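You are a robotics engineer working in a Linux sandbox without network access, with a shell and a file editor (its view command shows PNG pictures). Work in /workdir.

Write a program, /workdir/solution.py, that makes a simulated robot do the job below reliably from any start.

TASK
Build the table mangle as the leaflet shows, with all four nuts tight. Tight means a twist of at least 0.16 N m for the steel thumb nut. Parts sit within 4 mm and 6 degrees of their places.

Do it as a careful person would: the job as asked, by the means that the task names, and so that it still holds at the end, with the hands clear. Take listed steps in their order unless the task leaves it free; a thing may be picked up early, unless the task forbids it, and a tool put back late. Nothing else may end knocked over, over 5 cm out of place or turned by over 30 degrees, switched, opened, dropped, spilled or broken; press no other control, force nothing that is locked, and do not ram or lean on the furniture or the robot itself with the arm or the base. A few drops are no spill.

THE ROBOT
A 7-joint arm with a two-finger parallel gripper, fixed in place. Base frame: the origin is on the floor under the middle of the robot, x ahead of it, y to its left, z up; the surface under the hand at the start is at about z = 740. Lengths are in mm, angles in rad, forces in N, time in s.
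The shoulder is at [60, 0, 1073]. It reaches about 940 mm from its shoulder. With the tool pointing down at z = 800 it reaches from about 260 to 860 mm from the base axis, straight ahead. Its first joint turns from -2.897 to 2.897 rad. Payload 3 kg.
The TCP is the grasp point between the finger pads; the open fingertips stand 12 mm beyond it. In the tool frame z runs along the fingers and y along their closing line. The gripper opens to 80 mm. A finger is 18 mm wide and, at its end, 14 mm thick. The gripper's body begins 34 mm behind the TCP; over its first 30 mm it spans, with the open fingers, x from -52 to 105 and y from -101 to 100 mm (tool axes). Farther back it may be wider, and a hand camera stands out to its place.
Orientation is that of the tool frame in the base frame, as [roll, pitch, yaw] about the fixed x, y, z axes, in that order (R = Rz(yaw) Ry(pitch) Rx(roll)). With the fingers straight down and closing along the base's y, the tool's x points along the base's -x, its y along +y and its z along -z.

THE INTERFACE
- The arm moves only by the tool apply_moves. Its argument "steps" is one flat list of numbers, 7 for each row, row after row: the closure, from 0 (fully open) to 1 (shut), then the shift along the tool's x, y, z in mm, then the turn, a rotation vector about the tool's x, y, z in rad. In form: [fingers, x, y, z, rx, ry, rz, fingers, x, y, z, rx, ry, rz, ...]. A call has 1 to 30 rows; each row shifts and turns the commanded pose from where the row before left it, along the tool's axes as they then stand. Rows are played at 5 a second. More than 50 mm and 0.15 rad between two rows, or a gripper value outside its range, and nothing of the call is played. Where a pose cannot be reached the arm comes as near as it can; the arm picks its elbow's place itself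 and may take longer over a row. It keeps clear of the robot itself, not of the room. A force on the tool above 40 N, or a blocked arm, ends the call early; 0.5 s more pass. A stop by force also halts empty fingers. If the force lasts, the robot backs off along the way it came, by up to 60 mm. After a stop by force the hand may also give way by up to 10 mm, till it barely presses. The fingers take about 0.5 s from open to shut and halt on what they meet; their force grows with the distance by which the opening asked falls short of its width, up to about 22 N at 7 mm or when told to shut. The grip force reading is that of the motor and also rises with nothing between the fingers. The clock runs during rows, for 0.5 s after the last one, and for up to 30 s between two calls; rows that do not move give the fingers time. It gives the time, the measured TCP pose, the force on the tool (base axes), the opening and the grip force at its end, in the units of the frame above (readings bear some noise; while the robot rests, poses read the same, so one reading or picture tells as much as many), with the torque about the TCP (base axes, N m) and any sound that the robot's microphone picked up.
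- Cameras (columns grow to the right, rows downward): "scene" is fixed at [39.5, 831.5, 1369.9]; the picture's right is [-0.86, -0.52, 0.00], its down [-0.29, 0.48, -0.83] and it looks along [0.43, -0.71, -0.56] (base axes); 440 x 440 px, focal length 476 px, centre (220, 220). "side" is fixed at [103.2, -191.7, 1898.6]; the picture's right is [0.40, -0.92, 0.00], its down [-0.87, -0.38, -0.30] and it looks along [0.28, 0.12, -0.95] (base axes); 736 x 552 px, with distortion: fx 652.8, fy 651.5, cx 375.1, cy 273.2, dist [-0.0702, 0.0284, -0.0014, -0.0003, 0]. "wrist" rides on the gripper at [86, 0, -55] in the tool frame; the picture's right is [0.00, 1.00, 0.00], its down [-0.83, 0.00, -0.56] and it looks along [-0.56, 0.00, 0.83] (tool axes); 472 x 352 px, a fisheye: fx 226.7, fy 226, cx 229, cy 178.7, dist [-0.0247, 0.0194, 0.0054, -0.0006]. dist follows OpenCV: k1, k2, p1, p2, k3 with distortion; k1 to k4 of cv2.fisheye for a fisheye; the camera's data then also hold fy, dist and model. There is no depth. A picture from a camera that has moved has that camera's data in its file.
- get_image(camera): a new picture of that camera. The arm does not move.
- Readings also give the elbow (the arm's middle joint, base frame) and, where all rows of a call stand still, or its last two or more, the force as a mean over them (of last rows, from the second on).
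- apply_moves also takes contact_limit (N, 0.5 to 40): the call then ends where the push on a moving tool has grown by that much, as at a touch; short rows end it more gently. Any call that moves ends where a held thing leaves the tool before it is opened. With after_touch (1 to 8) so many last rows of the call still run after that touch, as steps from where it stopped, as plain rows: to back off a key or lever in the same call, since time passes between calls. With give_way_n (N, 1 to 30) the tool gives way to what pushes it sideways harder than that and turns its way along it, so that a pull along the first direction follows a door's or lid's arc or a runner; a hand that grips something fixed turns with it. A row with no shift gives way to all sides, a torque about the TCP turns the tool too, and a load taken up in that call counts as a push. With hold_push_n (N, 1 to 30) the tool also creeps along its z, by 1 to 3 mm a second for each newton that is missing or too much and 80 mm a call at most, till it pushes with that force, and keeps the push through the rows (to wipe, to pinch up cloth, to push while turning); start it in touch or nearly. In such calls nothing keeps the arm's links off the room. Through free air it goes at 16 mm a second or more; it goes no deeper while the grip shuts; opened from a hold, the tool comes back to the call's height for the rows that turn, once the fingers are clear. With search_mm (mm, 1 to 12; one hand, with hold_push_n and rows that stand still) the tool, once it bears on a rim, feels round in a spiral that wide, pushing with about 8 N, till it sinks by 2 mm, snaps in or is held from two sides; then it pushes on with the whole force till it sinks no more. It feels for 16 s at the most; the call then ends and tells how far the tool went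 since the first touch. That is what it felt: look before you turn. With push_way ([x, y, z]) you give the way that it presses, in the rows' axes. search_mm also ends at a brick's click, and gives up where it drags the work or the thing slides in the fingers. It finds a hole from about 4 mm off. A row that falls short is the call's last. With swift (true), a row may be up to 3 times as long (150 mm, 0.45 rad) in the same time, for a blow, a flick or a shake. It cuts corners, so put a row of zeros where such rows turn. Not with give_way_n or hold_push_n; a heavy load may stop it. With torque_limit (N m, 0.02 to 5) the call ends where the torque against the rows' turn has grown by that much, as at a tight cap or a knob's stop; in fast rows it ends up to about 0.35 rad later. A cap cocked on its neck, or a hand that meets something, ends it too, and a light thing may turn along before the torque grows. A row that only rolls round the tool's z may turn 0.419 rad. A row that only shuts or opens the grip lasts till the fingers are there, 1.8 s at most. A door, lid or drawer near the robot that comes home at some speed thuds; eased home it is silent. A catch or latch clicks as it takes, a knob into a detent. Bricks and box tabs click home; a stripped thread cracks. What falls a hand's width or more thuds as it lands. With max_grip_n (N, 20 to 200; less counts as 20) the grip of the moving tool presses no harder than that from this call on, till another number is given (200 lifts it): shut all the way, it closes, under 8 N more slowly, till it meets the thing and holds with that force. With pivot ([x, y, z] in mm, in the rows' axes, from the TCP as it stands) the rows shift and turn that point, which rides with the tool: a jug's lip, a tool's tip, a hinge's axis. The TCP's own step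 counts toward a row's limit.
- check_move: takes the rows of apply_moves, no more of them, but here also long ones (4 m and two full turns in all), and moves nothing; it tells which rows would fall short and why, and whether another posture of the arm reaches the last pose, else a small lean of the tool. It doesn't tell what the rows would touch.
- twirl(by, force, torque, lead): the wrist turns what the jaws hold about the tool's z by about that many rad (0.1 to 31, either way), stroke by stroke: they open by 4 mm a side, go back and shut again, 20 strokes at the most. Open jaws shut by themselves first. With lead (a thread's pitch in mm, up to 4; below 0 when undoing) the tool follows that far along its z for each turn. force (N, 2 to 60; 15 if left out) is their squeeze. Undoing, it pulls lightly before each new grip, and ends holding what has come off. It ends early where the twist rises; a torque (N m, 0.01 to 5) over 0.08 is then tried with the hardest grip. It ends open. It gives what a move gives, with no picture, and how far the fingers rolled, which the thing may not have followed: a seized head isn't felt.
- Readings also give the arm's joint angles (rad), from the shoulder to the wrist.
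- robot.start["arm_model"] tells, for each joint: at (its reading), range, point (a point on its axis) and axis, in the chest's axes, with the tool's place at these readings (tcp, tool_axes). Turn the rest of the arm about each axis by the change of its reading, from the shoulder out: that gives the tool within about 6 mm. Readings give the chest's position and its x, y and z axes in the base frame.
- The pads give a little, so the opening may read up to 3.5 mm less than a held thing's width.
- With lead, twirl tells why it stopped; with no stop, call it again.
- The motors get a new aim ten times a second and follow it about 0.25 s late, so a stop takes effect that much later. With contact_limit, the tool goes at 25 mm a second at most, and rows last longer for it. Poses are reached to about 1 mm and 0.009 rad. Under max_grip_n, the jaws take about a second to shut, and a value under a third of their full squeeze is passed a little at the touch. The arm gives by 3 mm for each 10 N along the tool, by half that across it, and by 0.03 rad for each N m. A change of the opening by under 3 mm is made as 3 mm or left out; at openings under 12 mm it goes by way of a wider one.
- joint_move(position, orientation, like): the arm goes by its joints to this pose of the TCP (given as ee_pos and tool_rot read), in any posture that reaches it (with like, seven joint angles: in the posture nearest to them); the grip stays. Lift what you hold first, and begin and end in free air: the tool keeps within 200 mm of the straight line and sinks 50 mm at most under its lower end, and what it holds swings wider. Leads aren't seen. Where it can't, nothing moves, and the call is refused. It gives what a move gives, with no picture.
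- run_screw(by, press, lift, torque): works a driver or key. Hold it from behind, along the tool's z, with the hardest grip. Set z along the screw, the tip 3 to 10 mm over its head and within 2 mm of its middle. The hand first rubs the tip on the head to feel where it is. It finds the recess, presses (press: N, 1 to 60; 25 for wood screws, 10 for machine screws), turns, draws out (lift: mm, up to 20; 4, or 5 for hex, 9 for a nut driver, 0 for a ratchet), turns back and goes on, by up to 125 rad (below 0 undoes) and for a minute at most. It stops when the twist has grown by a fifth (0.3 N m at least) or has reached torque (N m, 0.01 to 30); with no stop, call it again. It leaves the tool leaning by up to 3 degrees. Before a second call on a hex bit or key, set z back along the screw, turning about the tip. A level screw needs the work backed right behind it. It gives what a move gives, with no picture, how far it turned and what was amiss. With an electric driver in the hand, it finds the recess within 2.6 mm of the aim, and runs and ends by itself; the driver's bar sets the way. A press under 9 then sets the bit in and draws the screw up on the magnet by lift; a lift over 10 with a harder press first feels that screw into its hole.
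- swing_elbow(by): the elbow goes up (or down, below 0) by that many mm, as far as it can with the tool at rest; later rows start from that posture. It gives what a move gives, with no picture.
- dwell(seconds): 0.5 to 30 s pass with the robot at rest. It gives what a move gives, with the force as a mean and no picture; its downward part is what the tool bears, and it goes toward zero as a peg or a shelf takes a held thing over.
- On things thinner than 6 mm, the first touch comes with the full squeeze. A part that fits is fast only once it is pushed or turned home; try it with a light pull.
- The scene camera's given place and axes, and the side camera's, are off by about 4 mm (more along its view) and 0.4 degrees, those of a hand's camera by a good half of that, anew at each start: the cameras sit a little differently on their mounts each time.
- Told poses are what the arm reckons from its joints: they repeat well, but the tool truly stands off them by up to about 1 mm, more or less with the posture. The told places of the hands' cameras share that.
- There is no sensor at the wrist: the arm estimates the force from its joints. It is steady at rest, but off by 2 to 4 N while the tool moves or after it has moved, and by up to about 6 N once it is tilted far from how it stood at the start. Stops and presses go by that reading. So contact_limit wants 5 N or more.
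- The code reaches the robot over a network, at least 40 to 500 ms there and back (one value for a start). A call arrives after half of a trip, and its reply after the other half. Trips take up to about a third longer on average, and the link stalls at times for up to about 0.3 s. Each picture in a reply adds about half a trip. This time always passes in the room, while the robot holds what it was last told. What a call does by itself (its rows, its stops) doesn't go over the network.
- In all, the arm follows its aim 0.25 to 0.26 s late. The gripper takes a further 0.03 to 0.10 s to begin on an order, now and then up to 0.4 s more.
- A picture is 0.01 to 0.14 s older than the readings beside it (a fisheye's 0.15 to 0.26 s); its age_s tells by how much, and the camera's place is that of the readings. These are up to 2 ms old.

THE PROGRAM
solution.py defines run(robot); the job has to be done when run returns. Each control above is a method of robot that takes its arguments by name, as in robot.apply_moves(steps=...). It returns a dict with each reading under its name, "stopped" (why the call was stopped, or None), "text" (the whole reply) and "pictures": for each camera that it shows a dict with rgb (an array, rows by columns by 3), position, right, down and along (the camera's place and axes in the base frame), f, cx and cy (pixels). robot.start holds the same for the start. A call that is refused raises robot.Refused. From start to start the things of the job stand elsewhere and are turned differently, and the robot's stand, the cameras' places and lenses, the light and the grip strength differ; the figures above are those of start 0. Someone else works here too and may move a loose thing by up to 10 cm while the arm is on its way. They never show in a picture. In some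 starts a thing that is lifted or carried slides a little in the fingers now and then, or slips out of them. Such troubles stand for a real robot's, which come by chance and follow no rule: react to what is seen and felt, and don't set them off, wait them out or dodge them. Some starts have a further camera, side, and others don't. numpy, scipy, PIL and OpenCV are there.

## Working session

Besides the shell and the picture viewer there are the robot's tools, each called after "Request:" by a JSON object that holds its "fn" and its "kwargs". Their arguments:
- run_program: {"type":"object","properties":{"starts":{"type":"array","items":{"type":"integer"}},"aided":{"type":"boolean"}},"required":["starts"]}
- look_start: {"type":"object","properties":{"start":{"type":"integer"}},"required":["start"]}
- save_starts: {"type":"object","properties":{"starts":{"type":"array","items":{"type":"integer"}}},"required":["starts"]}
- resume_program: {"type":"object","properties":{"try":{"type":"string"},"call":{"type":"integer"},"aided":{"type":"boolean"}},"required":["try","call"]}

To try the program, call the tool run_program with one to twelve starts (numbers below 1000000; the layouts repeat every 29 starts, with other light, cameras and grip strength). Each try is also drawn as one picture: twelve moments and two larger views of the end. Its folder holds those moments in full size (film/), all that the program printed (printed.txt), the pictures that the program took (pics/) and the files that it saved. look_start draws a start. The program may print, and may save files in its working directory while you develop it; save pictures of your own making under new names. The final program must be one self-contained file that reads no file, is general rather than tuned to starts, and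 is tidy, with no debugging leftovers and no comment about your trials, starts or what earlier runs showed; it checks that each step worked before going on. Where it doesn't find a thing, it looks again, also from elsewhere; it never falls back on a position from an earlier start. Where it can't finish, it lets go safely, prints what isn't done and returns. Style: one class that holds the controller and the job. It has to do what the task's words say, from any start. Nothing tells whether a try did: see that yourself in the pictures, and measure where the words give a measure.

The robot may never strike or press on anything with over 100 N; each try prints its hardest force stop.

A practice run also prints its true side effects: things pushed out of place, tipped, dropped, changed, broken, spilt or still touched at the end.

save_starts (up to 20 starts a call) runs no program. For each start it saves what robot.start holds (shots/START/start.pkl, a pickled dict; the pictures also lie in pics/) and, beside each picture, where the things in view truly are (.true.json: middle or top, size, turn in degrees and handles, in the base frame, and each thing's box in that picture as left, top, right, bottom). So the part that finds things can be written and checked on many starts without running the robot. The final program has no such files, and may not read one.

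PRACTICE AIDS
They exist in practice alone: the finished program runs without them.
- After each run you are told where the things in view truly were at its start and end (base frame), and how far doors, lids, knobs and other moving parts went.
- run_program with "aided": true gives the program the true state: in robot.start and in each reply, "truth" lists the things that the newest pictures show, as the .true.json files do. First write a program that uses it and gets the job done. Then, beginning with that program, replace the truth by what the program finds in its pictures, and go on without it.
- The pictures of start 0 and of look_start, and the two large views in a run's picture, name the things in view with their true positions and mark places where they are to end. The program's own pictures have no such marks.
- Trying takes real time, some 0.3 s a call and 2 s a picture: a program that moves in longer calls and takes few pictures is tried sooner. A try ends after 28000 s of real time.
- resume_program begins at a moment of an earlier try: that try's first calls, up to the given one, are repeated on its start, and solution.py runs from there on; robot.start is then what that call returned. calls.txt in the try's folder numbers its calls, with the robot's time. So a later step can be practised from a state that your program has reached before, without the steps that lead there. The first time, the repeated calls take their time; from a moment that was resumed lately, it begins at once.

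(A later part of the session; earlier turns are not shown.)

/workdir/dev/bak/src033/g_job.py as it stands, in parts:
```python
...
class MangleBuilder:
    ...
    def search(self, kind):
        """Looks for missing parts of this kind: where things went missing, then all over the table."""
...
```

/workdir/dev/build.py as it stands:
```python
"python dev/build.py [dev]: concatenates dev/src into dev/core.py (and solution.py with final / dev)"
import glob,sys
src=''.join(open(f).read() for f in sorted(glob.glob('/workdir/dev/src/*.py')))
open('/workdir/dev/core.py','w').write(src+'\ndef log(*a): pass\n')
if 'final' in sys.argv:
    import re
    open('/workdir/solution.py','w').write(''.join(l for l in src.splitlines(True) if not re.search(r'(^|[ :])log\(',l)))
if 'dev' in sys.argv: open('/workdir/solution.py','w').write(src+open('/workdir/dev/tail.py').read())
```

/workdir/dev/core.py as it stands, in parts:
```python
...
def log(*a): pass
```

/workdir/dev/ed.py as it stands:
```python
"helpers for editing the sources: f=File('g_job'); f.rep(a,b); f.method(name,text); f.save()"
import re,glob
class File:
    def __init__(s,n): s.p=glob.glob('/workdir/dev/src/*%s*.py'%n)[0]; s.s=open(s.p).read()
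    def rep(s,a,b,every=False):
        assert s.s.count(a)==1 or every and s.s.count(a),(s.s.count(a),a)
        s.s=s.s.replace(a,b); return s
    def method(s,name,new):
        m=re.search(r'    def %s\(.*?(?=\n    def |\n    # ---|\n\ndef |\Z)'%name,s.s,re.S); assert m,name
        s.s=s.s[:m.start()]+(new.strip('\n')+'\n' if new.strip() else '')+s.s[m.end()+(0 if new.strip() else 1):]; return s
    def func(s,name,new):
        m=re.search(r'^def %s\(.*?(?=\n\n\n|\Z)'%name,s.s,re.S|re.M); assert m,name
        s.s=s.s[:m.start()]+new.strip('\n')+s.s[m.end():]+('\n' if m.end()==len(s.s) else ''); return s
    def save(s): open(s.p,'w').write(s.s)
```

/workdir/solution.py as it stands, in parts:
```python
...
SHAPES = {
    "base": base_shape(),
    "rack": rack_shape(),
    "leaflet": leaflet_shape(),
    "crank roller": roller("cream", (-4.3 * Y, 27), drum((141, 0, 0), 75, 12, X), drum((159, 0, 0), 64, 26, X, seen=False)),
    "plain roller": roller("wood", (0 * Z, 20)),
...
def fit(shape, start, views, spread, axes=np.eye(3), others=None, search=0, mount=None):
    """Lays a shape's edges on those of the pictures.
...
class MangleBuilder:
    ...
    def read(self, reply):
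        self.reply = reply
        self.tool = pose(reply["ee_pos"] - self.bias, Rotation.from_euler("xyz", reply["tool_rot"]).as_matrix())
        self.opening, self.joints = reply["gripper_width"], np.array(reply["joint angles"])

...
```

```bash
cd /workdir; cat dev/src/e_arm.py; sed -n 275,283p dev/src/g_job.py
```

```text
# ---------------------------------------------------------------- the arm's reach

SHOULDER = np.array([60.0, 0.0, 1073.0])
UPPER_ARM, FOREARM, FOREARM_KINK = 326.6, 392.8, 12.1 * DEG
WRIST_BACK, WRIST_SIDE = 207.0, 88.0
MAST_BEARING = 108 * DEG  # farther round to the left, the arm comes near the robot's mast
STRETCH, ROLL, LEAST_PITCH = (218.0, 718.0), (-3.60, 2.03), -0.45
FOREARM_SOLIDS = bundle([box((-380, 50), (-55, 55), (-55, 55)), box((-200, 40), (55, 125), (-42, 42))])


def posture(poses):
    """For tool poses: the stretch from shoulder to wrist, about where the last two joints stand, and the forearm's poses.

    The more the tool is in line with the forearm, the less sure is the side on which the wrist will stand, so the
    forearm is given as expected and swung either way."""
    poses = np.asarray(poses).reshape(-1, 4, 4)
    along, back = poses[:, :3, 2], poses[:, :3, 3] - WRIST_BACK * poses[:, :3, 2] - SHOULDER
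    outward = unit(back * (1, 1, 0))

    def square(v, axis=along):
        return v - (v * axis).sum(1, keepdims=True) * axis

    side = unit(square(outward))
    for _ in range(3):
        wrist = back - WRIST_SIDE * side
        stretch = np.linalg.norm(wrist, axis=1)
        bend = np.arccos(np.clip((FOREARM ** 2 + stretch ** 2 - UPPER_ARM ** 2) / (2 * FOREARM * stretch), -1, 1))
        slope = (np.arcsin(wrist[:, 2] / stretch) - bend - FOREARM_KINK)[:, None]
        forearm = unit(wrist * (1, 1, 0)) * np.cos(slope) + Z * np.sin(slope)
        side = unit(square(forearm) * np.sign((forearm * side).sum(1, keepdims=True)) + 0.2 * square(outward))
    roll = np.arctan2((side * poses[:, :3, 1]).sum(1), -(side * poses[:, :3, 0]).sum(1))
    doubt = 0.22 / np.maximum(np.linalg.norm(square(forearm), axis=1, keepdims=True), 0.16)
    frames = np.tile(np.eye(4), (3, len(poses), 1, 1))
    for frame, swing in zip(frames, (0, doubt, -doubt)):
        swung = side * np.cos(swing) + np.cross(along, side) * np.sin(swing)
        left = unit(square(np.cross(swung, along), forearm))
        frame[:, :3] = np.stack([forearm, left, np.cross(forearm, left), back - WRIST_SIDE * swung + SHOULDER], -1)
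    return Record(stretch=stretch, pitch=np.arctan2((forearm * side).sum(1), (forearm * along).sum(1)),
                  roll=wrap(roll - np.mean(ROLL)) + np.mean(ROLL), forearm=frames.reshape(-1, 4, 4))


def spare_reach(poses):
    """How far, roughly in mm, each pose lies inside the arm's reach; below 0 it is out of reach."""
    arm = posture(poses)
    return np.min([arm.stretch - STRETCH[0], STRETCH[1] - arm.stretch,
                   200 * (arm.roll - ROLL[0]), 200 * (ROLL[1] - arm.roll), 100 * (arm.pitch - LEAST_PITCH)], axis=0)


def twist(poses):
    """How far each pose takes the last joint from where it is at ease."""
    return np.abs(posture(poses).roll + 0.4)


def headroom(solids, poses):
    """For each pose, the height of the solids' lowest point over the table."""
    up = poses[:, 2, :3]
    depth = np.abs(np.einsum("pj,sjk->psk", up, solids.R) * solids.half)
    depth = np.where(solids.round, np.hypot(depth[..., 0], depth[..., 1]), depth[..., 0] + depth[..., 1]) + depth[..., 2]
    return np.min(up @ solids.centre.T - depth, 1) + poses[:, 2, 3] - TABLE


def room_at(poses, mover, obstacles):
    """For each tool pose, the least room that the mover and the forearm have."""
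    forearm = posture(poses).forearm
    arm = np.minimum(clearance(FOREARM_SOLIDS, forearm, obstacles), headroom(FOREARM_SOLIDS, forearm))
    return np.minimum(clearance(mover, poses, obstacles), arm.reshape(3, -1).min(0))


def to_polar(T):
    """Bearing and radius from the shoulder, height, the tool's spin from the bearing, and its lean."""
    x, y, _ = T[:3, 3] - SHOULDER
    bearing = np.arctan2(y, x)
    lean = unit(np.cross(-Z, T[:3, 2])) * np.arccos(np.clip(-T[2, 2], -1, 1))
    middle = np.pi - posture(T).roll[0]
    spin = wrap(heading(rot(-lean) @ T[:3, :3]) - bearing - middle) + middle
    return np.r_[bearing, np.hypot(x, y), T[2, 3], spin, (rot(-Z * bearing) @ lean)[:2]]


def from_polar(values):
    values = np.atleast_2d(values)
    bearing, radius, z, spin = values.T[:4]
    poses = np.tile(np.eye(4), (len(values), 1, 1))
    poses[:, :3, :3] = rot(np.outer(bearing, Z)) @ rot(np.c_[values[:, 4:], 0 * z]) @ pointing_down(spin[:, None])
    poses[:, :3, 3] = np.c_[SHOULDER[0] + radius * np.cos(bearing), radius * np.sin(bearing), z]
    return poses


def line(start, goal, stride, turn=0.12):
    """Evenly spaced poses from just after the start to the goal."""
    distance, angle = gap_between(start, goal)
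    count = int(max(1, np.ceil(distance / stride), np.ceil(angle / turn)))
    return [between(start, goal, share) for share in np.arange(1, count + 1) / count]


def cheapest_path(cost, lengths, start, goal):
    """The cheapest way between two cells of a grid of costs whose cells have these lengths, or None."""
    index = np.arange(cost.size).reshape(cost.shape)
    froms, tos, weights = [], [], []
    for step in itertools.product((0, 1), (-1, 0, 1), (-1, 0, 1)):
        here = tuple(slice(max(0, -d), n - max(0, d)) for d, n in zip(step, cost.shape))
        there = tuple(slice(max(0, d), n - max(0, -d)) for d, n in zip(step, cost.shape))
        weight = (cost[here] + cost[there]) * (np.linalg.norm(np.multiply(step, lengths)) + 1e-6)
        open_ = np.isfinite(weight)
        froms.append(index[here][open_])
        tos.append(index[there][open_])
        weights.append(weight[open_])
    graph = csr_matrix((np.concatenate(weights), (np.concatenate(froms), np.concatenate(tos))), (cost.size,) * 2)
    before = csgraph.dijkstra(graph, indices=index[start], return_predecessors=True)[1]
    path = [index[goal]]
    while path[-1] != index[start]:
        if before[path[-1]] < 0:
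            return None
        path.append(before[path[-1]])
    return path[::-1]


def plan_route(start, goal, mover, obstacles, laden):
    """Poses that take the tool round the obstacles. A laden hand stays low, so that a slip would do little harm."""
    a, b = to_polar(start), to_polar(goal)
    b[0] = a[0] + wrap(b[0] - a[0])
    change = b - a
    across = np.hypot(change[0] * max(a[1], b[1]), change[1])
    count = int(max(across / 25, abs(change[2]) / 25, abs(change[3]) / 0.13, np.linalg.norm(change[4:]) / 0.1)) + 1
    rises, swerves = np.arange(-16, 22) * 15.0, np.arange(-4, 5) * 25.0
    ends = (0, 16, 4), (count, 16, 4)
    share = np.linspace(0, 1, count + 1)[:, None]
    for turning in (share, np.minimum(2 * share, 1), np.maximum(2 * share - 1, 0)):
        grid = np.zeros((count + 1, len(rises), len(swerves), 6))
        grid += np.c_[a[:3] + share * change[:3], a[3:] + turning * change[3:]][:, None, None]
        grid[..., 2] += rises[:, None]
        grid[..., 1] += swerves
        cells = grid.reshape(-1, 6)
        poses = from_polar(cells)
        spare = spare_reach(poses)
        room = np.full(len(poses), -1.0)
        lowest = headroom(mover, poses)
        usable = (spare >= min(0, *spare_reach([start, goal])) - 0.1) & (lowest > -3) & (cells[:, 2] < max(1080, a[2], b[2]) + 1)
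        room[usable] = room_at(poses[usable], mover, obstacles)
        cost = (1 + 0.4 * (30 - room) + 0.5 * np.maximum(0, (30 if laden else 60) - lowest) + 0.2 * np.maximum(0, 15 - spare)
                + np.maximum(lowest, 0) / (40 if laden else 600)).reshape(grid.shape[:3])
        room, usable = room.reshape(cost.shape), usable.reshape(cost.shape)
        allowed = usable & (room >= 12)
        for i, level, middle in ends:
            allowed[i, level:, middle] |= usable[i, level:, middle] & (room[i, level:, middle] >= room[i, level, middle] - 0.5)
        path = cheapest_path(np.where(allowed, cost, np.inf), (max(across / count, 10), 15, 25), *ends)
        if path is not None:
            points = cells[path]
            points[1:-1] = (points[:-2] + 2 * points[1:-1] + points[2:]) / 4
            return list(from_polar(points[1:]))
    return None


def paced(start, poses, stride, turn=0.14):
    """The way through the poses, cut into rows of about the given stride and turn."""
    fine = [start]
    for T in poses:
        fine += line(fine[-1], T, stride / 4, turn / 4)
    rows = [start]
    for T, following in zip(fine[1:], fine[2:]):
        distance, angle = gap_between(rows[-1], following)
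        if distance > stride or angle > turn:
            rows.append(T)
    return rows[1:] + [fine[-1]]


def vantages(point, distance, obstacles, spin=np.pi):
    """Tool poses from which the hand's camera has the point in mid view; steep looks with a spin near this one first."""
    x, y, _ = point - SHOULDER
    leans = np.array([(0, 0), (0, 15), (0, -15), (0, 30), (0, -30), (15, 0), (-15, 0)]) * DEG
    values = np.array([(np.arctan2(y, x), 0, 0, turn, *lean) for turn in np.arange(90, 361, 30) * DEG for lean in leans])
    poses = from_polar(values)
    sight = poses[:, :3, :3] @ unit((-0.42, 0, 1))
    poses[:, :3, 3] = point - distance * sight - poses[:, :3, :3] @ LENS[:3, 3]
    cost = np.arccos(-sight[:, 2]) + 0.4 * np.linalg.norm(values[:, 4:], axis=1) + 0.3 * np.abs(values[:, 3] - spin)
    good = (spare_reach(poses) > 15) & (room_at(poses, hand(80), obstacles) > 20) & (headroom(hand(80), poses) > 60)
    return [poses[i] for i in np.argsort(cost) if good[i]]
    def take(self, thing, grip):
        """Comes in over a loose part, looks at it again, grips it and lifts it. Returns False if it cannot get there."""
        shape = SHAPES[thing.kind]
        log('TAKE', thing.kind, (inv(self.base) @ thing.pose)[:3, 3], 'w', grip.width, grip.opening, 'lean %.0f' % np.degrees(np.arccos(min(1, -grip.tool[2, 2]))), 'cost %.1f' % grip.cost)
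        self.failed.append(grip.tool)  # till it has served
        self.open_to(grip.opening)
        if not (self.travel(backed(grip.tool, HOVER)) and self.in_reach(line(self.aim, grip.tool, 10))):
            return False
        view = self.look()
```

```bash
cd /workdir; cat > /tmp/e.py <<'E'
import sys; sys.path.insert(0,'/workdir/dev')
from ed import File
f=File('d_detect')
f.rep('''        fits += [fit(shape, start @ turn, chosen, spread, others=others, search=5) for turn in shape.lookalikes for start in (T, result.pose)]
''','''        fits += [fit(shape, start @ turn, chosen, spread, others=others, search=5)
                 for turn in shape.lookalikes for start in (T, result.pose)]
''')
f.save()
f=File('g_job')
f.rep('''            log('Done')
''','''            print("Done: all parts are on their seats and the four nuts are tight.")
''')
f.save()
E
python /tmp/e.py; python dev/build.py final; cat > dev/lint.py <<'E'
import ast,re,collections
src=open('/workdir/solution.py').read(); tree=ast.parse(src)
words=collections.Counter(re.findall(r'[A-Za-z_]\w*',src))
for n in ast.walk(tree):
    if isinstance(n,(ast.FunctionDef,ast.ClassDef)) and words[n.name]<2 and n.name!='__init__': print('unused def',n.name)
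    if isinstance(n,ast.FunctionDef):
        st={x.id for x in ast.walk(n) if isinstance(x,ast.Name) and isinstance(x.ctx,ast.Store)}|{a.arg for a in n.args.args}
        ld={x.id for x in ast.walk(n) if isinstance(x,ast.Name) and isinstance(x.ctx,ast.Load)}
        if st-ld-{'_','self'}: print(n.name,'unused',st-ld-{'_','self'})
for n in tree.body:
    if isinstance(n,ast.Assign):
        for x in ast.walk(n):
            if isinstance(x,ast.Name) and isinstance(x.ctx,ast.Store) and words[x.id]<2: print('unused const',x.id)
    if isinstance(n,(ast.Import,ast.ImportFrom)):
        for a in n.names:
            if words[a.asname or a.name]<2: print('unused import',a.name)
print(max(map(len,src.split('\n'))), re.findall(r'\n\n\n\n',src), [l for l in src.split('\n') if re.search(r'(#|""").*\b(start \d|trial|run \d|debug|earlier run)',l)])
E
python dev/lint.py; grep -n "open(\|truth\|pickle\|print(" solution.py
```

```text
take unused {'shape'}
135 [] []
1874:            print("Done: all parts are on their seats and the four nuts are tight.")
1876:            print(f"Gave up: {setback}.")
1877:            print("Not built in:", ", ".join(seat.kind for seat in self.left))
```

```bash
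cd /workdir; cat > /tmp/e.py <<'E'
import sys; sys.path.insert(0,'/workdir/dev')
from ed import File
f=File('g_job')
f.rep('''Returns False if it cannot get there."""
        shape = SHAPES[thing.kind]
''','''Returns False if it cannot get there."""
''')
f.save()
E
python /tmp/e.py; python dev/build.py final; python dev/lint.py; python -c "
import importlib.util as u; s=u.spec_from_file_location('s','solution.py'); m=u.module_from_spec(s); s.loader.exec_module(m); print(len(m.STEPS))"; cp solution.py dev/bak/final046.py; rm -rf dev/bak/src046; cp -r dev/src dev/bak/src046; md5sum solution.py; ls runs | sed 's/.*start//' | sort -n | uniq | tail -5 | tr '\n' ' '
```

```text
135 [] []
20
54e49c3c209a20c50fc1c3647772e2f4  solution.py
483 484 485 486 492 
```

Request:
{"fn": "run_program", "kwargs": {"starts": [487,488,489,490,491,493,495,498,501,506,510,514]}}

```text
start 487: the program ran to its end; ended at 1912 s after 692 calls; force stops 0; side effects: none; picture: runs/046_start487/film.png
truly, at the start (base frame, mm): black bearing middle [834.0, -32.0, 752.0], turned 0.0 degrees; black bearing middle [771.0, 99.0, 752.0], turned -171.0 degrees; cream bearing middle [528.0, 320.0, 760.0], turned -158.0 degrees; cream bearing middle [709.0, 174.0, 760.0], turned -103.0 degrees; pressure pad middle [836.0, 226.0, 747.0], turned -20.0 degrees; pressure pad middle [745.0, 346.0, 747.0], turned -44.0 degrees; brass bridge middle [632.0, 425.0, 745.0], turned -51.0 degrees; brass bridge middle [586.0, 226.0, 745.0], turned -53.0 degrees; red buffer middle [601.0, -2.0, 749.0], turned -73.0 degrees; red buffer middle [630.0, 300.0, 749.0], turned -108.0 degrees; red buffer middle [608.0, 165.0, 749.0], turned 113.0 degrees; red buffer middle [466.0, 375.0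, 749.0], turned 17.0 degrees; crank roller middle [706.0, -326.0, 784.0], turned -90.0 degrees; plain roller middle [684.0, -436.0, 784.0], turned -90.0 degrees; drip pan middle [534.0, 68.0, 749.0], turned -89.0 degrees; feed board middle [529.0, -149.0, 747.0], turned -102.0 degrees
truly, at the end (base frame, mm): black bearing middle [694.0, 60.0, 792.0], turned -90.0 degrees; black bearing middle [694.0, -160.0, 792.0], turned 90.0 degrees; cream bearing middle [694.0, 60.0, 825.0], turned 90.0 degrees; cream bearing middle [695.0, -160.0, 825.0], turned 90.0 degrees; pressure pad middle [694.0, -160.0, 852.0], turned -90.0 degrees; pressure pad middle [694.0, 60.0, 852.0], turned -90.0 degrees; brass bridge middle [693.0, -160.0, 882.0], turned -90.0 degrees; brass bridge middle [695.0, 60.0, 882.0], turned -90.0 degrees; red buffer middle [669.0, -160.0, 868.0], turned 114.0 degrees; red buffer middle [668.0, 60.0, 868.0], turned -158.0 degrees; red buffer middle [719.0, -160.0, 868.0], turned 57.0 degrees; red buffer middle [720.0, 60.0, 868.0], turned -52.0 degrees; crank roller middle [694.0, -72.0, 798.0], turned 180.0 degrees; plain roller middle [694.0, -49.0, 838.0], turned 0.0 degrees; drip pan middle [693.0, -49.0, 761.0], turned -90.0 degrees; feed board middle [529.0, -149.0, 747.0], turned -102.0 degrees
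Gave up: the thumb nut cannot be taken up.
Not built in: thumb nut, feed board

start 488: the program ran to its end; ended at 2117 s after 848 calls; force stops 0; side effects: none; picture: runs/046_start488/film.png
truly, at the start (base frame, mm): black bearing middle [523.0, 405.0, 752.0], turned 152.0 degrees; black bearing middle [630.0, -53.0, 752.0], turned 93.0 degrees; cream bearing middle [467.0, 182.0, 760.0], turned -165.0 degrees; cream bearing middle [522.0, 481.0, 760.0], turned 76.0 degrees; pressure pad middle [550.0, 213.0, 747.0], turned -11.0 degrees; pressure pad middle [727.0, 279.0, 747.0], turned 64.0 degrees; brass bridge middle [306.0, 208.0, 745.0], turned -52.0 degrees; brass bridge middle [377.0, 324.0, 745.0], turned -113.0 degrees; red buffer middle [381.0, 261.0, 749.0], turned -39.0 degrees; red buffer middle [560.0, 129.0, 749.0], turned 49.0 degrees; red buffer middle [635.0, 160.0, 749.0], turned -106.0 degrees; red buffer middle [398.0, 485.0, 749.0], turned 129.0 degrees; crank roller middle [506.0, -326.0, 784.0], turned -90.0 degrees; plain roller middle [484.0, -436.0, 784.0], turned -90.0 degrees; drip pan middle [317.0, 42.0, 749.0], turned -82.0 degrees; feed board middle [304.0, -194.0, 747.0], turned 81.0 degrees
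truly, at the end (base frame, mm): black bearing middle [494.0, 60.0, 792.0], turned 91.0 degrees; black bearing middle [495.0, -161.0, 792.0], turned 90.0 degrees; cream bearing middle [495.0, 60.0, 825.0], turned 90.0 degrees; cream bearing middle [495.0, -161.0, 825.0], turned 90.0 degrees; pressure pad middle [495.0, 60.0, 852.0], turned -90.0 degrees; pressure pad middle [493.0, -161.0, 852.0], turned 90.0 degrees; brass bridge middle [493.0, 60.0, 882.0], turned -90.0 degrees; brass bridge middle [494.0, -161.0, 882.0], turned 90.0 degrees; red buffer middle [520.0, -161.0, 868.0], turned -100.0 degrees; red buffer middle [467.0, -160.0, 868.0], turned -22.0 degrees; red buffer middle [468.0, 60.0, 868.0], turned -149.0 degrees; red buffer middle [520.0, 60.0, 868.0], turned 56.0 degrees; crank roller middle [494.0, -74.0, 798.0], turned -180.0 degrees; plain roller middle [495.0, -50.0, 838.0], turned 0.0 degrees; drip pan middle [495.0, -49.0, 761.0], turned 90.0 degrees; feed board middle [440.0, -51.0, 809.0], turned -90.0 degrees
Done: all parts are on their seats and the four nuts are tight.

start 489: the program ran to its end; ended at 2046 s after 683 calls; force stops 0; side effects: none; picture: runs/046_start489/film.png
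truly, at the start (base frame, mm): black bearing middle [577.0, 476.0, 752.0], turned 15.0 degrees; black bearing middle [385.0, 745.0, 752.0], turned -119.0 degrees; cream bearing middle [196.0, 485.0, 760.0], turned -16.0 degrees; cream bearing middle [120.0, 438.0, 760.0], turned -132.0 degrees; pressure pad middle [278.0, 816.0, 747.0], turned -167.0 degrees; pressure pad middle [201.0, 745.0, 747.0], turned -21.0 degrees; brass bridge middle [500.0, 501.0, 745.0], turned 132.0 degrees; brass bridge middle [265.0, 580.0, 745.0], turned -166.0 degrees; red buffer middle [148.0, 617.0, 749.0], turned 141.0 degrees; red buffer middle [177.0, 663.0, 749.0], turned -91.0 degrees; red buffer middle [473.0, 583.0, 749.0], turned 97.0 degrees; red buffer middle [108.0, 751.0, 749.0], turned 6.0 degrees; crank roller middle [659.0, 198.0, 784.0], turned -45.0 degrees; plain roller middle [721.0, 105.0, 784.0], turned -45.0 degrees; drip pan middle [275.0, 353.0, 749.0], turned -45.0 degrees; feed board middle [417.0, 181.0, 747.0], turned 141.0 degrees
truly, at the end (base frame, mm): black bearing middle [377.0, 462.0, 792.0], turned -44.0 degrees; black bearing middle [534.0, 307.0, 792.0], turned -45.0 degrees; cream bearing middle [378.0, 463.0, 825.0], turned -45.0 degrees; cream bearing middle [534.0, 307.0, 825.0], turned 135.0 degrees; pressure pad middle [533.0, 306.0, 852.0], turned 135.0 degrees; pressure pad middle [378.0, 462.0, 852.0], turned -45.0 degrees; brass bridge middle [533.0, 306.0, 882.0], turned -45.0 degrees; brass bridge middle [377.0, 462.0, 882.0], turned 135.0 degrees; red buffer middle [360.0, 445.0, 868.0], turned 72.0 degrees; red buffer middle [396.0, 481.0, 868.0], turned -158.0 degrees; red buffer middle [552.0, 325.0, 868.0], turned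 66.0 degrees; red buffer middle [515.0, 288.0, 868.0], turned -56.0 degrees; crank roller middle [472.0, 368.0, 798.0], turned -134.0 degrees; plain roller middle [456.0, 386.0, 838.0], turned 45.0 degrees; drip pan middle [455.0, 383.0, 761.0], turned 135.0 degrees; feed board middle [416.0, 346.0, 809.0], turned -45.0 degrees
Done: all parts are on their seats and the four nuts are tight.

start 490: the program ran to its end; ended at 2077 s after 672 calls; force stops 0; side effects: none; picture: runs/046_start490/film.png
truly, at the start (base frame, mm): black bearing middle [632.0, 273.0, 752.0], turned -179.0 degrees; black bearing middle [602.0, 413.0, 752.0], turned -150.0 degrees; cream bearing middle [380.0, 523.0, 760.0], turned -84.0 degrees; cream bearing middle [251.0, 470.0, 760.0], turned 45.0 degrees; pressure pad middle [128.0, 583.0, 747.0], turned 128.0 degrees; pressure pad middle [371.0, 648.0, 747.0], turned 123.0 degrees; brass bridge middle [453.0, 419.0, 745.0], turned -117.0 degrees; brass bridge middle [371.0, 372.0, 745.0], turned -126.0 degrees; red buffer middle [169.0, 366.0, 749.0], turned 89.0 degrees; red buffer middle [97.0, 400.0, 749.0], turned -154.0 degrees; red buffer middle [230.0, 319.0, 749.0], turned -104.0 degrees; red buffer middle [139.0, 426.0, 749.0], turned -127.0 degrees; crank roller middle [730.0, 56.0, 784.0], turned -45.0 degrees; plain roller middle [792.0, -37.0, 784.0], turned -45.0 degrees; drip pan middle [301.0, 214.0, 749.0], turned -67.0 degrees; feed board middle [493.0, 61.0, 747.0], turned -40.0 degrees
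truly, at the end (base frame, mm): black bearing middle [449.0, 321.0, 792.0], turned -45.0 degrees; black bearing middle [604.0, 166.0, 792.0], turned -45.0 degrees; cream bearing middle [605.0, 166.0, 825.0], turned -45.0 degrees; cream bearing middle [449.0, 322.0, 825.0], turned -45.0 degrees; pressure pad middle [604.0, 165.0, 852.0], turned 135.0 degrees; pressure pad middle [448.0, 321.0, 852.0], turned 135.0 degrees; brass bridge middle [603.0, 165.0, 882.0], turned 135.0 degrees; brass bridge middle [448.0, 321.0, 882.0], turned -45.0 degrees; red buffer middle [467.0, 340.0, 868.0], turned 41.0 degrees; red buffer middle [622.0, 183.0, 868.0], turned 143.0 degrees; red buffer middle [430.0, 303.0, 868.0], turned -145.0 degrees; red buffer middle [586.0, 147.0, 868.0], turned -157.0 degrees; crank roller middle [542.0, 228.0, 798.0], turned -135.0 degrees; plain roller middle [527.0, 244.0, 838.0], turned 45.0 degrees; drip pan middle [527.0, 243.0, 761.0], turned -45.0 degrees; feed board middle [487.0, 205.0, 809.0], turned 135.0 degrees
Done: all parts are on their seats and the four nuts are tight.

start 491: the program ran to its end; ended at 1785 s after 636 calls; force stops 0; side effects: none; picture: runs/046_start491/film.png
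truly, at the start (base frame, mm): black bearing middle [669.0, 27.0, 752.0], turned 106.0 degrees; black bearing middle [650.0, 98.0, 752.0], turned 90.0 degrees; cream bearing middle [619.0, 235.0, 760.0], turned 22.0 degrees; cream bearing middle [538.0, 293.0, 760.0], turned 173.0 degrees; pressure pad middle [464.0, 542.0, 747.0], turned -136.0 degrees; pressure pad middle [655.0, 441.0, 747.0], turned 41.0 degrees; brass bridge middle [427.0, 271.0, 745.0], turned 4.0 degrees; brass bridge middle [459.0, 370.0, 745.0], turned -8.0 degrees; red buffer middle [514.0, 423.0, 749.0], turned 126.0 degrees; red buffer middle [362.0, 223.0, 749.0], turned 114.0 degrees; red buffer middle [359.0, 331.0, 749.0], turned -67.0 degrees; red buffer middle [307.0, 181.0, 749.0], turned 82.0 degrees; crank roller middle [556.0, -276.0, 784.0], turned -90.0 degrees; plain roller middle [534.0, -386.0, 784.0], turned -90.0 degrees; drip pan middle [412.0, 108.0, 749.0], turned -87.0 degrees; feed board middle [375.0, -86.0, 747.0], turned -3.0 degrees
truly, at the end (base frame, mm): black bearing middle [544.0, 110.0, 792.0], turned -90.0 degrees; black bearing middle [544.0, -111.0, 792.0], turned -90.0 degrees; cream bearing middle [544.0, -111.0, 825.0], turned -90.0 degrees; cream bearing middle [544.0, 110.0, 825.0], turned 90.0 degrees; pressure pad middle [544.0, 111.0, 852.0], turned 90.0 degrees; pressure pad middle [544.0, -109.0, 852.0], turned -90.0 degrees; brass bridge middle [543.0, -110.0, 882.0], turned -90.0 degrees; brass bridge middle [543.0, 111.0, 882.0], turned -90.0 degrees; red buffer middle [518.0, 110.0, 868.0], turned 65.0 degrees; red buffer middle [518.0, -110.0, 868.0], turned 56.0 degrees; red buffer middle [570.0, 111.0, 868.0], turned -137.0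 degrees; red buffer middle [570.0, -110.0, 868.0], turned 22.0 degrees; crank roller middle [544.0, -22.0, 798.0], turned 180.0 degrees; plain roller middle [545.0, 1.0, 838.0], turned 0.0 degrees; drip pan middle [545.0, -1.0, 761.0], turned 90.0 degrees; feed board middle [488.0, 0.0, 809.0], turned 90.0 degrees
Done: all parts are on their seats and the four nuts are tight.

start 493: the program ran to its end; ended at 1902 s after 690 calls; force stops 0; side effects: none; picture: runs/046_start493/film.png
truly, at the start (base frame, mm): black bearing middle [589.0, 192.0, 752.0], turned -75.0 degrees; black bearing middle [492.0, 327.0, 752.0], turned -17.0 degrees; cream bearing middle [396.0, 352.0, 760.0], turned 100.0 degrees; cream bearing middle [290.0, 344.0, 760.0], turned 75.0 degrees; pressure pad middle [494.0, 507.0, 747.0], turned -97.0 degrees; pressure pad middle [579.0, 405.0, 747.0], turned -86.0 degrees; brass bridge middle [371.0, 447.0, 745.0], turned 117.0 degrees; brass bridge middle [360.0, 263.0, 745.0], turned -12.0 degrees; red buffer middle [421.0, 209.0, 749.0], turned 2.0 degrees; red buffer middle [423.0, 265.0, 749.0], turned -19.0 degrees; red buffer middle [376.0, 12.0, 749.0], turned 0.0 degrees; red buffer middle [297.0, 240.0, 749.0], turned -108.0 degrees; crank roller middle [506.0, -276.0, 784.0], turned -90.0 degrees; plain roller middle [484.0, -386.0, 784.0], turned -90.0 degrees; drip pan middle [299.0, 116.0, 749.0], turned -86.0 degrees; feed board middle [365.0, -122.0, 747.0], turned -84.0 degrees
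truly, at the end (base frame, mm): black bearing middle [494.0, -110.0, 792.0], turned -91.0 degrees; black bearing middle [494.0, 110.0, 792.0], turned -90.0 degrees; cream bearing middle [495.0, 110.0, 825.0], turned 90.0 degrees; cream bearing middle [494.0, -110.0, 825.0], turned -90.0 degrees; pressure pad middle [494.0, -110.0, 852.0], turned -90.0 degrees; pressure pad middle [494.0, 110.0, 852.0], turned -90.0 degrees; brass bridge middle [493.0, -110.0, 882.0], turned 90.0 degrees; brass bridge middle [493.0, 110.0, 882.0], turned -90.0 degrees; red buffer middle [519.0, 110.0, 868.0], turned 21.0 degrees; red buffer middle [520.0, -110.0, 868.0], turned -83.0 degrees; red buffer middle [468.0, -110.0, 868.0], turned -23.0 degrees; red buffer middle [469.0, 110.0, 868.0], turned -179.0 degrees; crank roller middle [494.0, -22.0, 798.0], turned -180.0 degrees; plain roller middle [495.0, 0.0, 838.0], turned 0.0 degrees; drip pan middle [494.0, 0.0, 761.0], turned -90.0 degrees; feed board middle [439.0, 0.0, 809.0], turned 90.0 degrees
Done: all parts are on their seats and the four nuts are tight.

start 495: the program ran to its end; ended at 2969 s after 1352 calls; force stops 0; side effects: none; picture: runs/046_start495/film.png
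truly, at the start (base frame, mm): black bearing middle [715.0, 325.0, 752.0], turned -113.0 degrees; black bearing middle [397.0, 429.0, 752.0], turned 148.0 degrees; cream bearing middle [751.0, 73.0, 760.0], turned 34.0 degrees; cream bearing middle [503.0, 386.0, 760.0], turned 113.0 degrees; pressure pad middle [591.0, 307.0, 747.0], turned 41.0 degrees; pressure pad middle [780.0, 417.0, 747.0], turned -120.0 degrees; brass bridge middle [461.0, 581.0, 745.0], turned 6.0 degrees; brass bridge middle [467.0, 504.0, 745.0], turned -102.0 degrees; red buffer middle [569.0, 468.0, 749.0], turned 173.0 degrees; red buffer middle [398.0, 560.0, 749.0], turned 22.0 degrees; red buffer middle [381.0, 307.0, 749.0], turned 23.0 degrees; red buffer middle [516.0, 256.0, 749.0], turned 162.0 degrees; crank roller middle [606.0, -226.0, 784.0], turned -90.0 degrees; plain roller middle [584.0, -336.0, 784.0], turned -90.0 degrees; drip pan middle [435.0, 187.0, 749.0], turned -73.0 degrees; feed board middle [406.0, -34.0, 747.0], turned 100.0 degrees
truly, at the end (base frame, mm): black bearing middle [594.0, -59.0, 792.0], turned -89.0 degrees; black bearing middle [595.0, 160.0, 792.0], turned 90.0 degrees; cream bearing middle [594.0, -60.0, 825.0], turned 90.0 degrees; cream bearing middle [594.0, 161.0, 825.0], turned 90.0 degrees; pressure pad middle [594.0, 161.0, 852.0], turned -90.0 degrees; pressure pad middle [593.0, -60.0, 852.0], turned 90.0 degrees; brass bridge middle [593.0, 161.0, 882.0], turned -90.0 degrees; brass bridge middle [593.0, -60.0, 882.0], turned -90.0 degrees; red buffer middle [567.0, 160.0, 868.0], turned 111.0 degrees; red buffer middle [620.0, 161.0, 868.0], turned -59.0 degrees; red buffer middle [568.0, -60.0, 868.0], turned -39.0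 degrees; red buffer middle [619.0, -60.0, 868.0], turned 88.0 degrees; crank roller middle [595.0, 28.0, 798.0], turned 180.0 degrees; plain roller middle [594.0, 51.0, 838.0], turned 0.0 degrees; drip pan middle [594.0, 51.0, 761.0], turned -89.0 degrees; feed board middle [406.0, -34.0, 747.0], turned 100.0 degrees
Gave up: no thumb nut was found.
Not built in: thumb nut, feed board

start 498: the program ran to its end; ended at 1772 s after 634 calls; force stops 0; side effects: none; picture: runs/046_start498/film.png
truly, at the start (base frame, mm): black bearing middle [213.0, 743.0, 752.0], turned -176.0 degrees; black bearing middle [40.0, 463.0, 752.0], turned 75.0 degrees; cream bearing middle [131.0, 658.0, 760.0], turned 19.0 degrees; cream bearing middle [350.0, 638.0, 760.0], turned -167.0 degrees; pressure pad middle [3.0, 730.0, 747.0], turned -64.0 degrees; pressure pad middle [149.0, 818.0, 747.0], turned 26.0 degrees; brass bridge middle [-86.0, 674.0, 745.0], turned -15.0 degrees; brass bridge middle [78.0, 594.0, 745.0], turned 76.0 degrees; red buffer middle [206.0, 370.0, 749.0], turned -46.0 degrees; red buffer middle [184.0, 293.0, 749.0], turned 150.0 degrees; red buffer middle [12.0, 550.0, 749.0], turned -81.0 degrees; red buffer middle [136.0, 440.0, 749.0], turned 142.0 degrees; crank roller middle [553.0, 233.0, 784.0], turned -45.0 degrees; plain roller middle [615.0, 140.0, 784.0], turned -45.0 degrees; drip pan middle [185.0, 556.0, 749.0], turned -134.0 degrees; feed board middle [299.0, 228.0, 747.0], turned -69.0 degrees
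truly, at the end (base frame, mm): black bearing middle [272.0, 498.0, 792.0], turned 135.0 degrees; black bearing middle [427.0, 342.0, 792.0], turned -45.0 degrees; cream bearing middle [271.0, 498.0, 825.0], turned -45.0 degrees; cream bearing middle [428.0, 342.0, 825.0], turned 135.0 degrees; pressure pad middle [271.0, 498.0, 852.0], turned 135.0 degrees; pressure pad middle [426.0, 342.0, 852.0], turned -45.0 degrees; brass bridge middle [271.0, 497.0, 882.0], turned -45.0 degrees; brass bridge middle [426.0, 342.0, 882.0], turned -45.0 degrees; red buffer middle [290.0, 516.0, 868.0], turned -96.0 degrees; red buffer middle [446.0, 361.0, 868.0], turned 109.0 degrees; red buffer middle [254.0, 480.0, 868.0], turned -155.0 degrees; red buffer middle [409.0, 324.0, 868.0], turned 98.0 degrees; crank roller middle [365.0, 403.0, 798.0], turned -135.0 degrees; plain roller middle [349.0, 422.0, 838.0], turned 45.0 degrees; drip pan middle [350.0, 420.0, 761.0], turned -45.0 degrees; feed board middle [310.0, 381.0, 809.0], turned -45.0 degrees
Done: all parts are on their seats and the four nuts are tight.

start 501: the program ran to its end; ended at 1866 s after 671 calls; force stops 0; side effects: none; picture: runs/046_start501/film.png
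truly, at the start (base frame, mm): black bearing middle [648.0, -185.0, 752.0], turned -176.0 degrees; black bearing middle [486.0, -428.0, 752.0], turned 173.0 degrees; cream bearing middle [516.0, -99.0, 760.0], turned -125.0 degrees; cream bearing middle [546.0, 43.0, 760.0], turned 156.0 degrees; pressure pad middle [575.0, -284.0, 747.0], turned -76.0 degrees; pressure pad middle [717.0, 62.0, 747.0], turned -110.0 degrees; brass bridge middle [623.0, 129.0, 745.0], turned 99.0 degrees; brass bridge middle [685.0, -317.0, 745.0], turned 79.0 degrees; red buffer middle [535.0, 133.0, 749.0], turned 165.0 degrees; red buffer middle [564.0, -64.0, 749.0], turned -76.0 degrees; red buffer middle [527.0, -179.0, 749.0], turned -129.0 degrees; red buffer middle [680.0, -96.0, 749.0], turned 66.0 degrees; crank roller middle [198.0, -518.0, 784.0], turned -135.0 degrees; plain roller middle [105.0, -580.0, 784.0], turned -135.0 degrees; drip pan middle [355.0, -128.0, 749.0], turned -133.0 degrees; feed board middle [183.0, -242.0, 747.0], turned -151.0 degrees
truly, at the end (base frame, mm): black bearing middle [307.0, -392.0, 792.0], turned 45.0 degrees; black bearing middle [463.0, -236.0, 792.0], turned -135.0 degrees; cream bearing middle [307.0, -393.0, 825.0], turned -135.0 degrees; cream bearing middle [463.0, -236.0, 825.0], turned 45.0 degrees; pressure pad middle [306.0, -392.0, 852.0], turned -135.0 degrees; pressure pad middle [462.0, -236.0, 852.0], turned -135.0 degrees; brass bridge middle [462.0, -237.0, 882.0], turned 45.0 degrees; brass bridge middle [306.0, -392.0, 882.0], turned 45.0 degrees; red buffer middle [444.0, -218.0, 868.0], turned 78.0 degrees; red buffer middle [480.0, -255.0, 868.0], turned -140.0 degrees; red buffer middle [326.0,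 -411.0, 868.0], turned -60.0 degrees; red buffer middle [289.0, -374.0, 868.0], turned 4.0 degrees; crank roller middle [369.0, -330.0, 798.0], turned 135.0 degrees; plain roller middle [386.0, -314.0, 838.0], turned -45.0 degrees; drip pan middle [385.0, -314.0, 761.0], turned -135.0 degrees; feed board middle [345.0, -275.0, 809.0], turned -135.0 degrees
Done: all parts are on their seats and the four nuts are tight.

start 506: the program ran to its end; ended at 1742 s after 655 calls; force stops 0; side effects: none; picture: runs/046_start506/film.png
truly, at the start (base frame, mm): black bearing middle [685.0, 187.0, 752.0], turned -92.0 degrees; black bearing middle [426.0, 546.0, 752.0], turned 75.0 degrees; cream bearing middle [389.0, 442.0, 760.0], turned 74.0 degrees; cream bearing middle [490.0, 461.0, 760.0], turned 30.0 degrees; pressure pad middle [343.0, 626.0, 747.0], turned -110.0 degrees; pressure pad middle [629.0, 503.0, 747.0], turned 158.0 degrees; brass bridge middle [667.0, 382.0, 745.0], turned 52.0 degrees; brass bridge middle [711.0, 575.0, 745.0], turned -165.0 degrees; red buffer middle [320.0, 528.0, 749.0], turned -92.0 degrees; red buffer middle [578.0, 331.0, 749.0], turned 57.0 degrees; red buffer middle [502.0, 387.0, 749.0], turned 57.0 degrees; red buffer middle [445.0, 370.0, 749.0], turned 86.0 degrees; crank roller middle [556.0, -126.0, 784.0], turned -90.0 degrees; plain roller middle [534.0, -236.0, 784.0], turned -90.0 degrees; drip pan middle [337.0, 264.0, 749.0], turned -87.0 degrees; feed board middle [364.0, 47.0, 747.0], turned 77.0 degrees
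truly, at the end (base frame, mm): black bearing middle [544.0, 40.0, 792.0], turned -90.0 degrees; black bearing middle [544.0, 260.0, 792.0], turned -89.0 degrees; cream bearing middle [544.0, 40.0, 825.0], turned -90.0 degrees; cream bearing middle [544.0, 260.0, 825.0], turned -90.0 degrees; pressure pad middle [544.0, 260.0, 852.0], turned 90.0 degrees; pressure pad middle [544.0, 40.0, 852.0], turned 90.0 degrees; brass bridge middle [543.0, 40.0, 882.0], turned -90.0 degrees; brass bridge middle [544.0, 260.0, 882.0], turned 90.0 degrees; red buffer middle [518.0, 260.0, 868.0], turned 178.0 degrees; red buffer middle [570.0, 41.0, 868.0], turned 84.0 degrees; red buffer middle [518.0, 41.0, 868.0], turned -22.0 degrees; red buffer middle [570.0, 260.0, 868.0], turned 20.0 degrees; crank roller middle [544.0, 129.0, 798.0], turned -180.0 degrees; plain roller middle [545.0, 150.0, 838.0], turned 0.0 degrees; drip pan middle [544.0, 149.0, 761.0], turned -90.0 degrees; feed board middle [489.0, 150.0, 809.0], turned 90.0 degrees
Done: all parts are on their seats and the four nuts are tight.

start 510: the program ran to its end; ended at 2127 s after 868 calls; force stops 0; side effects: none; picture: runs/046_start510/film.png
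truly, at the start (base frame, mm): black bearing middle [349.0, 302.0, 752.0], turned -79.0 degrees; black bearing middle [645.0, 214.0, 752.0], turned -82.0 degrees; cream bearing middle [661.0, 71.0, 760.0], turned -160.0 degrees; cream bearing middle [512.0, 274.0, 760.0], turned 103.0 degrees; pressure pad middle [564.0, 389.0, 747.0], turned 20.0 degrees; pressure pad middle [641.0, 332.0, 747.0], turned -40.0 degrees; brass bridge middle [446.0, 513.0, 745.0], turned -178.0 degrees; brass bridge middle [476.0, 333.0, 745.0], turned 109.0 degrees; red buffer middle [463.0, 408.0, 749.0], turned 22.0 degrees; red buffer middle [354.0, 388.0, 749.0], turned -174.0 degrees; red buffer middle [317.0, 240.0, 749.0], turned -140.0 degrees; red buffer middle [318.0, 80.0, 749.0], turned 105.0 degrees; crank roller middle [556.0, -226.0, 784.0], turned -90.0 degrees; plain roller middle [534.0, -336.0, 784.0], turned -90.0 degrees; drip pan middle [402.0, 151.0, 749.0], turned 100.0 degrees; feed board middle [380.0, -46.0, 747.0], turned -99.0 degrees
truly, at the end (base frame, mm): black bearing middle [544.0, -60.0, 792.0], turned -89.0 degrees; black bearing middle [544.0, 160.0, 792.0], turned -90.0 degrees; cream bearing middle [544.0, 161.0, 825.0], turned 90.0 degrees; cream bearing middle [545.0, -60.0, 825.0], turned -90.0 degrees; pressure pad middle [544.0, -60.0, 852.0], turned 90.0 degrees; pressure pad middle [544.0, 161.0, 852.0], turned -90.0 degrees; brass bridge middle [543.0, 160.0, 882.0], turned 90.0 degrees; brass bridge middle [545.0, -59.0, 882.0], turned 90.0 degrees; red buffer middle [519.0, -60.0, 868.0], turned -44.0 degrees; red buffer middle [519.0, 160.0, 868.0], turned 111.0 degrees; red buffer middle [570.0, 161.0, 868.0], turned 155.0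 degrees; red buffer middle [571.0, -60.0, 868.0], turned 59.0 degrees; crank roller middle [544.0, 28.0, 798.0], turned 180.0 degrees; plain roller middle [545.0, 52.0, 838.0], turned 0.0 degrees; drip pan middle [544.0, 50.0, 761.0], turned -90.0 degrees; feed board middle [489.0, 50.0, 809.0], turned -90.0 degrees
Done: all parts are on their seats and the four nuts are tight.

start 514: the program ran to its end; ended at 2051 s after 694 calls; force stops 0; side effects: none; picture: runs/046_start514/film.png
truly, at the start (base frame, mm): black bearing middle [410.0, 405.0, 752.0], turned 171.0 degrees; black bearing middle [672.0, 81.0, 752.0], turned -34.0 degrees; cream bearing middle [637.0, 368.0, 760.0], turned 149.0 degrees; cream bearing middle [520.0, 317.0, 760.0], turned -25.0 degrees; pressure pad middle [660.0, 201.0, 747.0], turned -1.0 degrees; pressure pad middle [539.0, 607.0, 747.0], turned -116.0 degrees; brass bridge middle [349.0, 471.0, 745.0], turned 171.0 degrees; brass bridge middle [729.0, 488.0, 745.0], turned 27.0 degrees; red buffer middle [573.0, 260.0, 749.0], turned -179.0 degrees; red buffer middle [442.0, 524.0, 749.0], turned -6.0 degrees; red buffer middle [513.0, 396.0, 749.0], turned 51.0 degrees; red buffer middle [458.0, 310.0, 749.0], turned 38.0 degrees; crank roller middle [556.0, -226.0, 784.0], turned -90.0 degrees; plain roller middle [534.0, -336.0, 784.0], turned -90.0 degrees; drip pan middle [395.0, 156.0, 749.0], turned -79.0 degrees; feed board middle [508.0, -137.0, 747.0], turned -178.0 degrees
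truly, at the end (base frame, mm): black bearing middle [544.0, 160.0, 792.0], turned 91.0 degrees; black bearing middle [544.0, -60.0, 792.0], turned -90.0 degrees; cream bearing middle [544.0, 160.0, 825.0], turned 90.0 degrees; cream bearing middle [545.0, -61.0, 825.0], turned -90.0 degrees; pressure pad middle [545.0, -60.0, 852.0], turned -90.0 degrees; pressure pad middle [544.0, 160.0, 852.0], turned 90.0 degrees; brass bridge middle [543.0, 160.0, 882.0], turned 90.0 degrees; brass bridge middle [544.0, -60.0, 882.0], turned -90.0 degrees; red buffer middle [571.0, -60.0, 868.0], turned 144.0 degrees; red buffer middle [519.0, -60.0, 868.0], turned -85.0 degrees; red buffer middle [519.0, 160.0, 868.0], turned -15.0 degrees; red buffer middle [570.0, 160.0, 868.0], turned -23.0 degrees; crank roller middle [544.0, 28.0, 798.0], turned 180.0 degrees; plain roller middle [545.0, 51.0, 838.0], turned 0.0 degrees; drip pan middle [545.0, 49.0, 761.0], turned 90.0 degrees; feed board middle [488.0, 49.0, 809.0], turned -90.0 degrees
Done: all parts are on their seats and the four nuts are tight.
```

```bash
cd /workdir; ls runs/046_start487 runs/046_start487/pics | tail -30 | tr '\n' ' '; for s in 487 495; do echo; grep -n twirl runs/046_start$s/calls.txt | tr '\n' ' '; done; ls runs/046_start495/pics | wc -l; cat runs/046_start487/pics/$(ls runs/046_start487/pics | grep json | tail -1)
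```

```text
697_wrist.json 697_wrist.png 701_wrist.json 701_wrist.png 704_wrist.json 704_wrist.png 709_wrist.json 709_wrist.png 712_wrist.json 712_wrist.png 716_wrist.json 716_wrist.png 719_wrist.json 719_wrist.png 723_wrist.json 723_wrist.png 726_wrist.json 726_wrist.png 730_wrist.json 730_wrist.png 733_wrist.json 733_wrist.png 738_wrist.json 738_wrist.png 741_wrist.json 741_wrist.png 745_wrist.json 745_wrist.png 748_wrist.json 748_wrist.png 
549:549 1166.7 s twirl 550:550 1226.8 s twirl 551:551 1260.9 s twirl 573:573 1361.2 s twirl 574:574 1421.0 s twirl 575:575 1457.2 s twirl 619:619 1593.4 s twirl 620:620 1653.0 s twirl 621:621 1687.7 s twirl 
534:534 1113.2 s twirl 535:535 1183.5 s twirl 536:536 1215.0 s twirl 560:560 1314.8 s twirl 561:561 1383.7 s twirl 562:562 1419.7 s twirl 604:604 1546.3 s twirl 605:605 1615.1 s twirl 606:606 1651.1 s twirl 660
{"position": [780.1, -219.0, 971.5], "right": [-0.9539, 0.1545, -0.2573], "down": [-0.0116, 0.8376, 0.5461], "along": [0.2999, 0.5239, -0.7973], "f": 226.7, "cx": 229.0, "cy": 178.7, "fy": 226.0, "dist": [-0.0247, 0.0194, 0.0054, -0.0006], "model": "fisheye", "age_s": 0.196}
```

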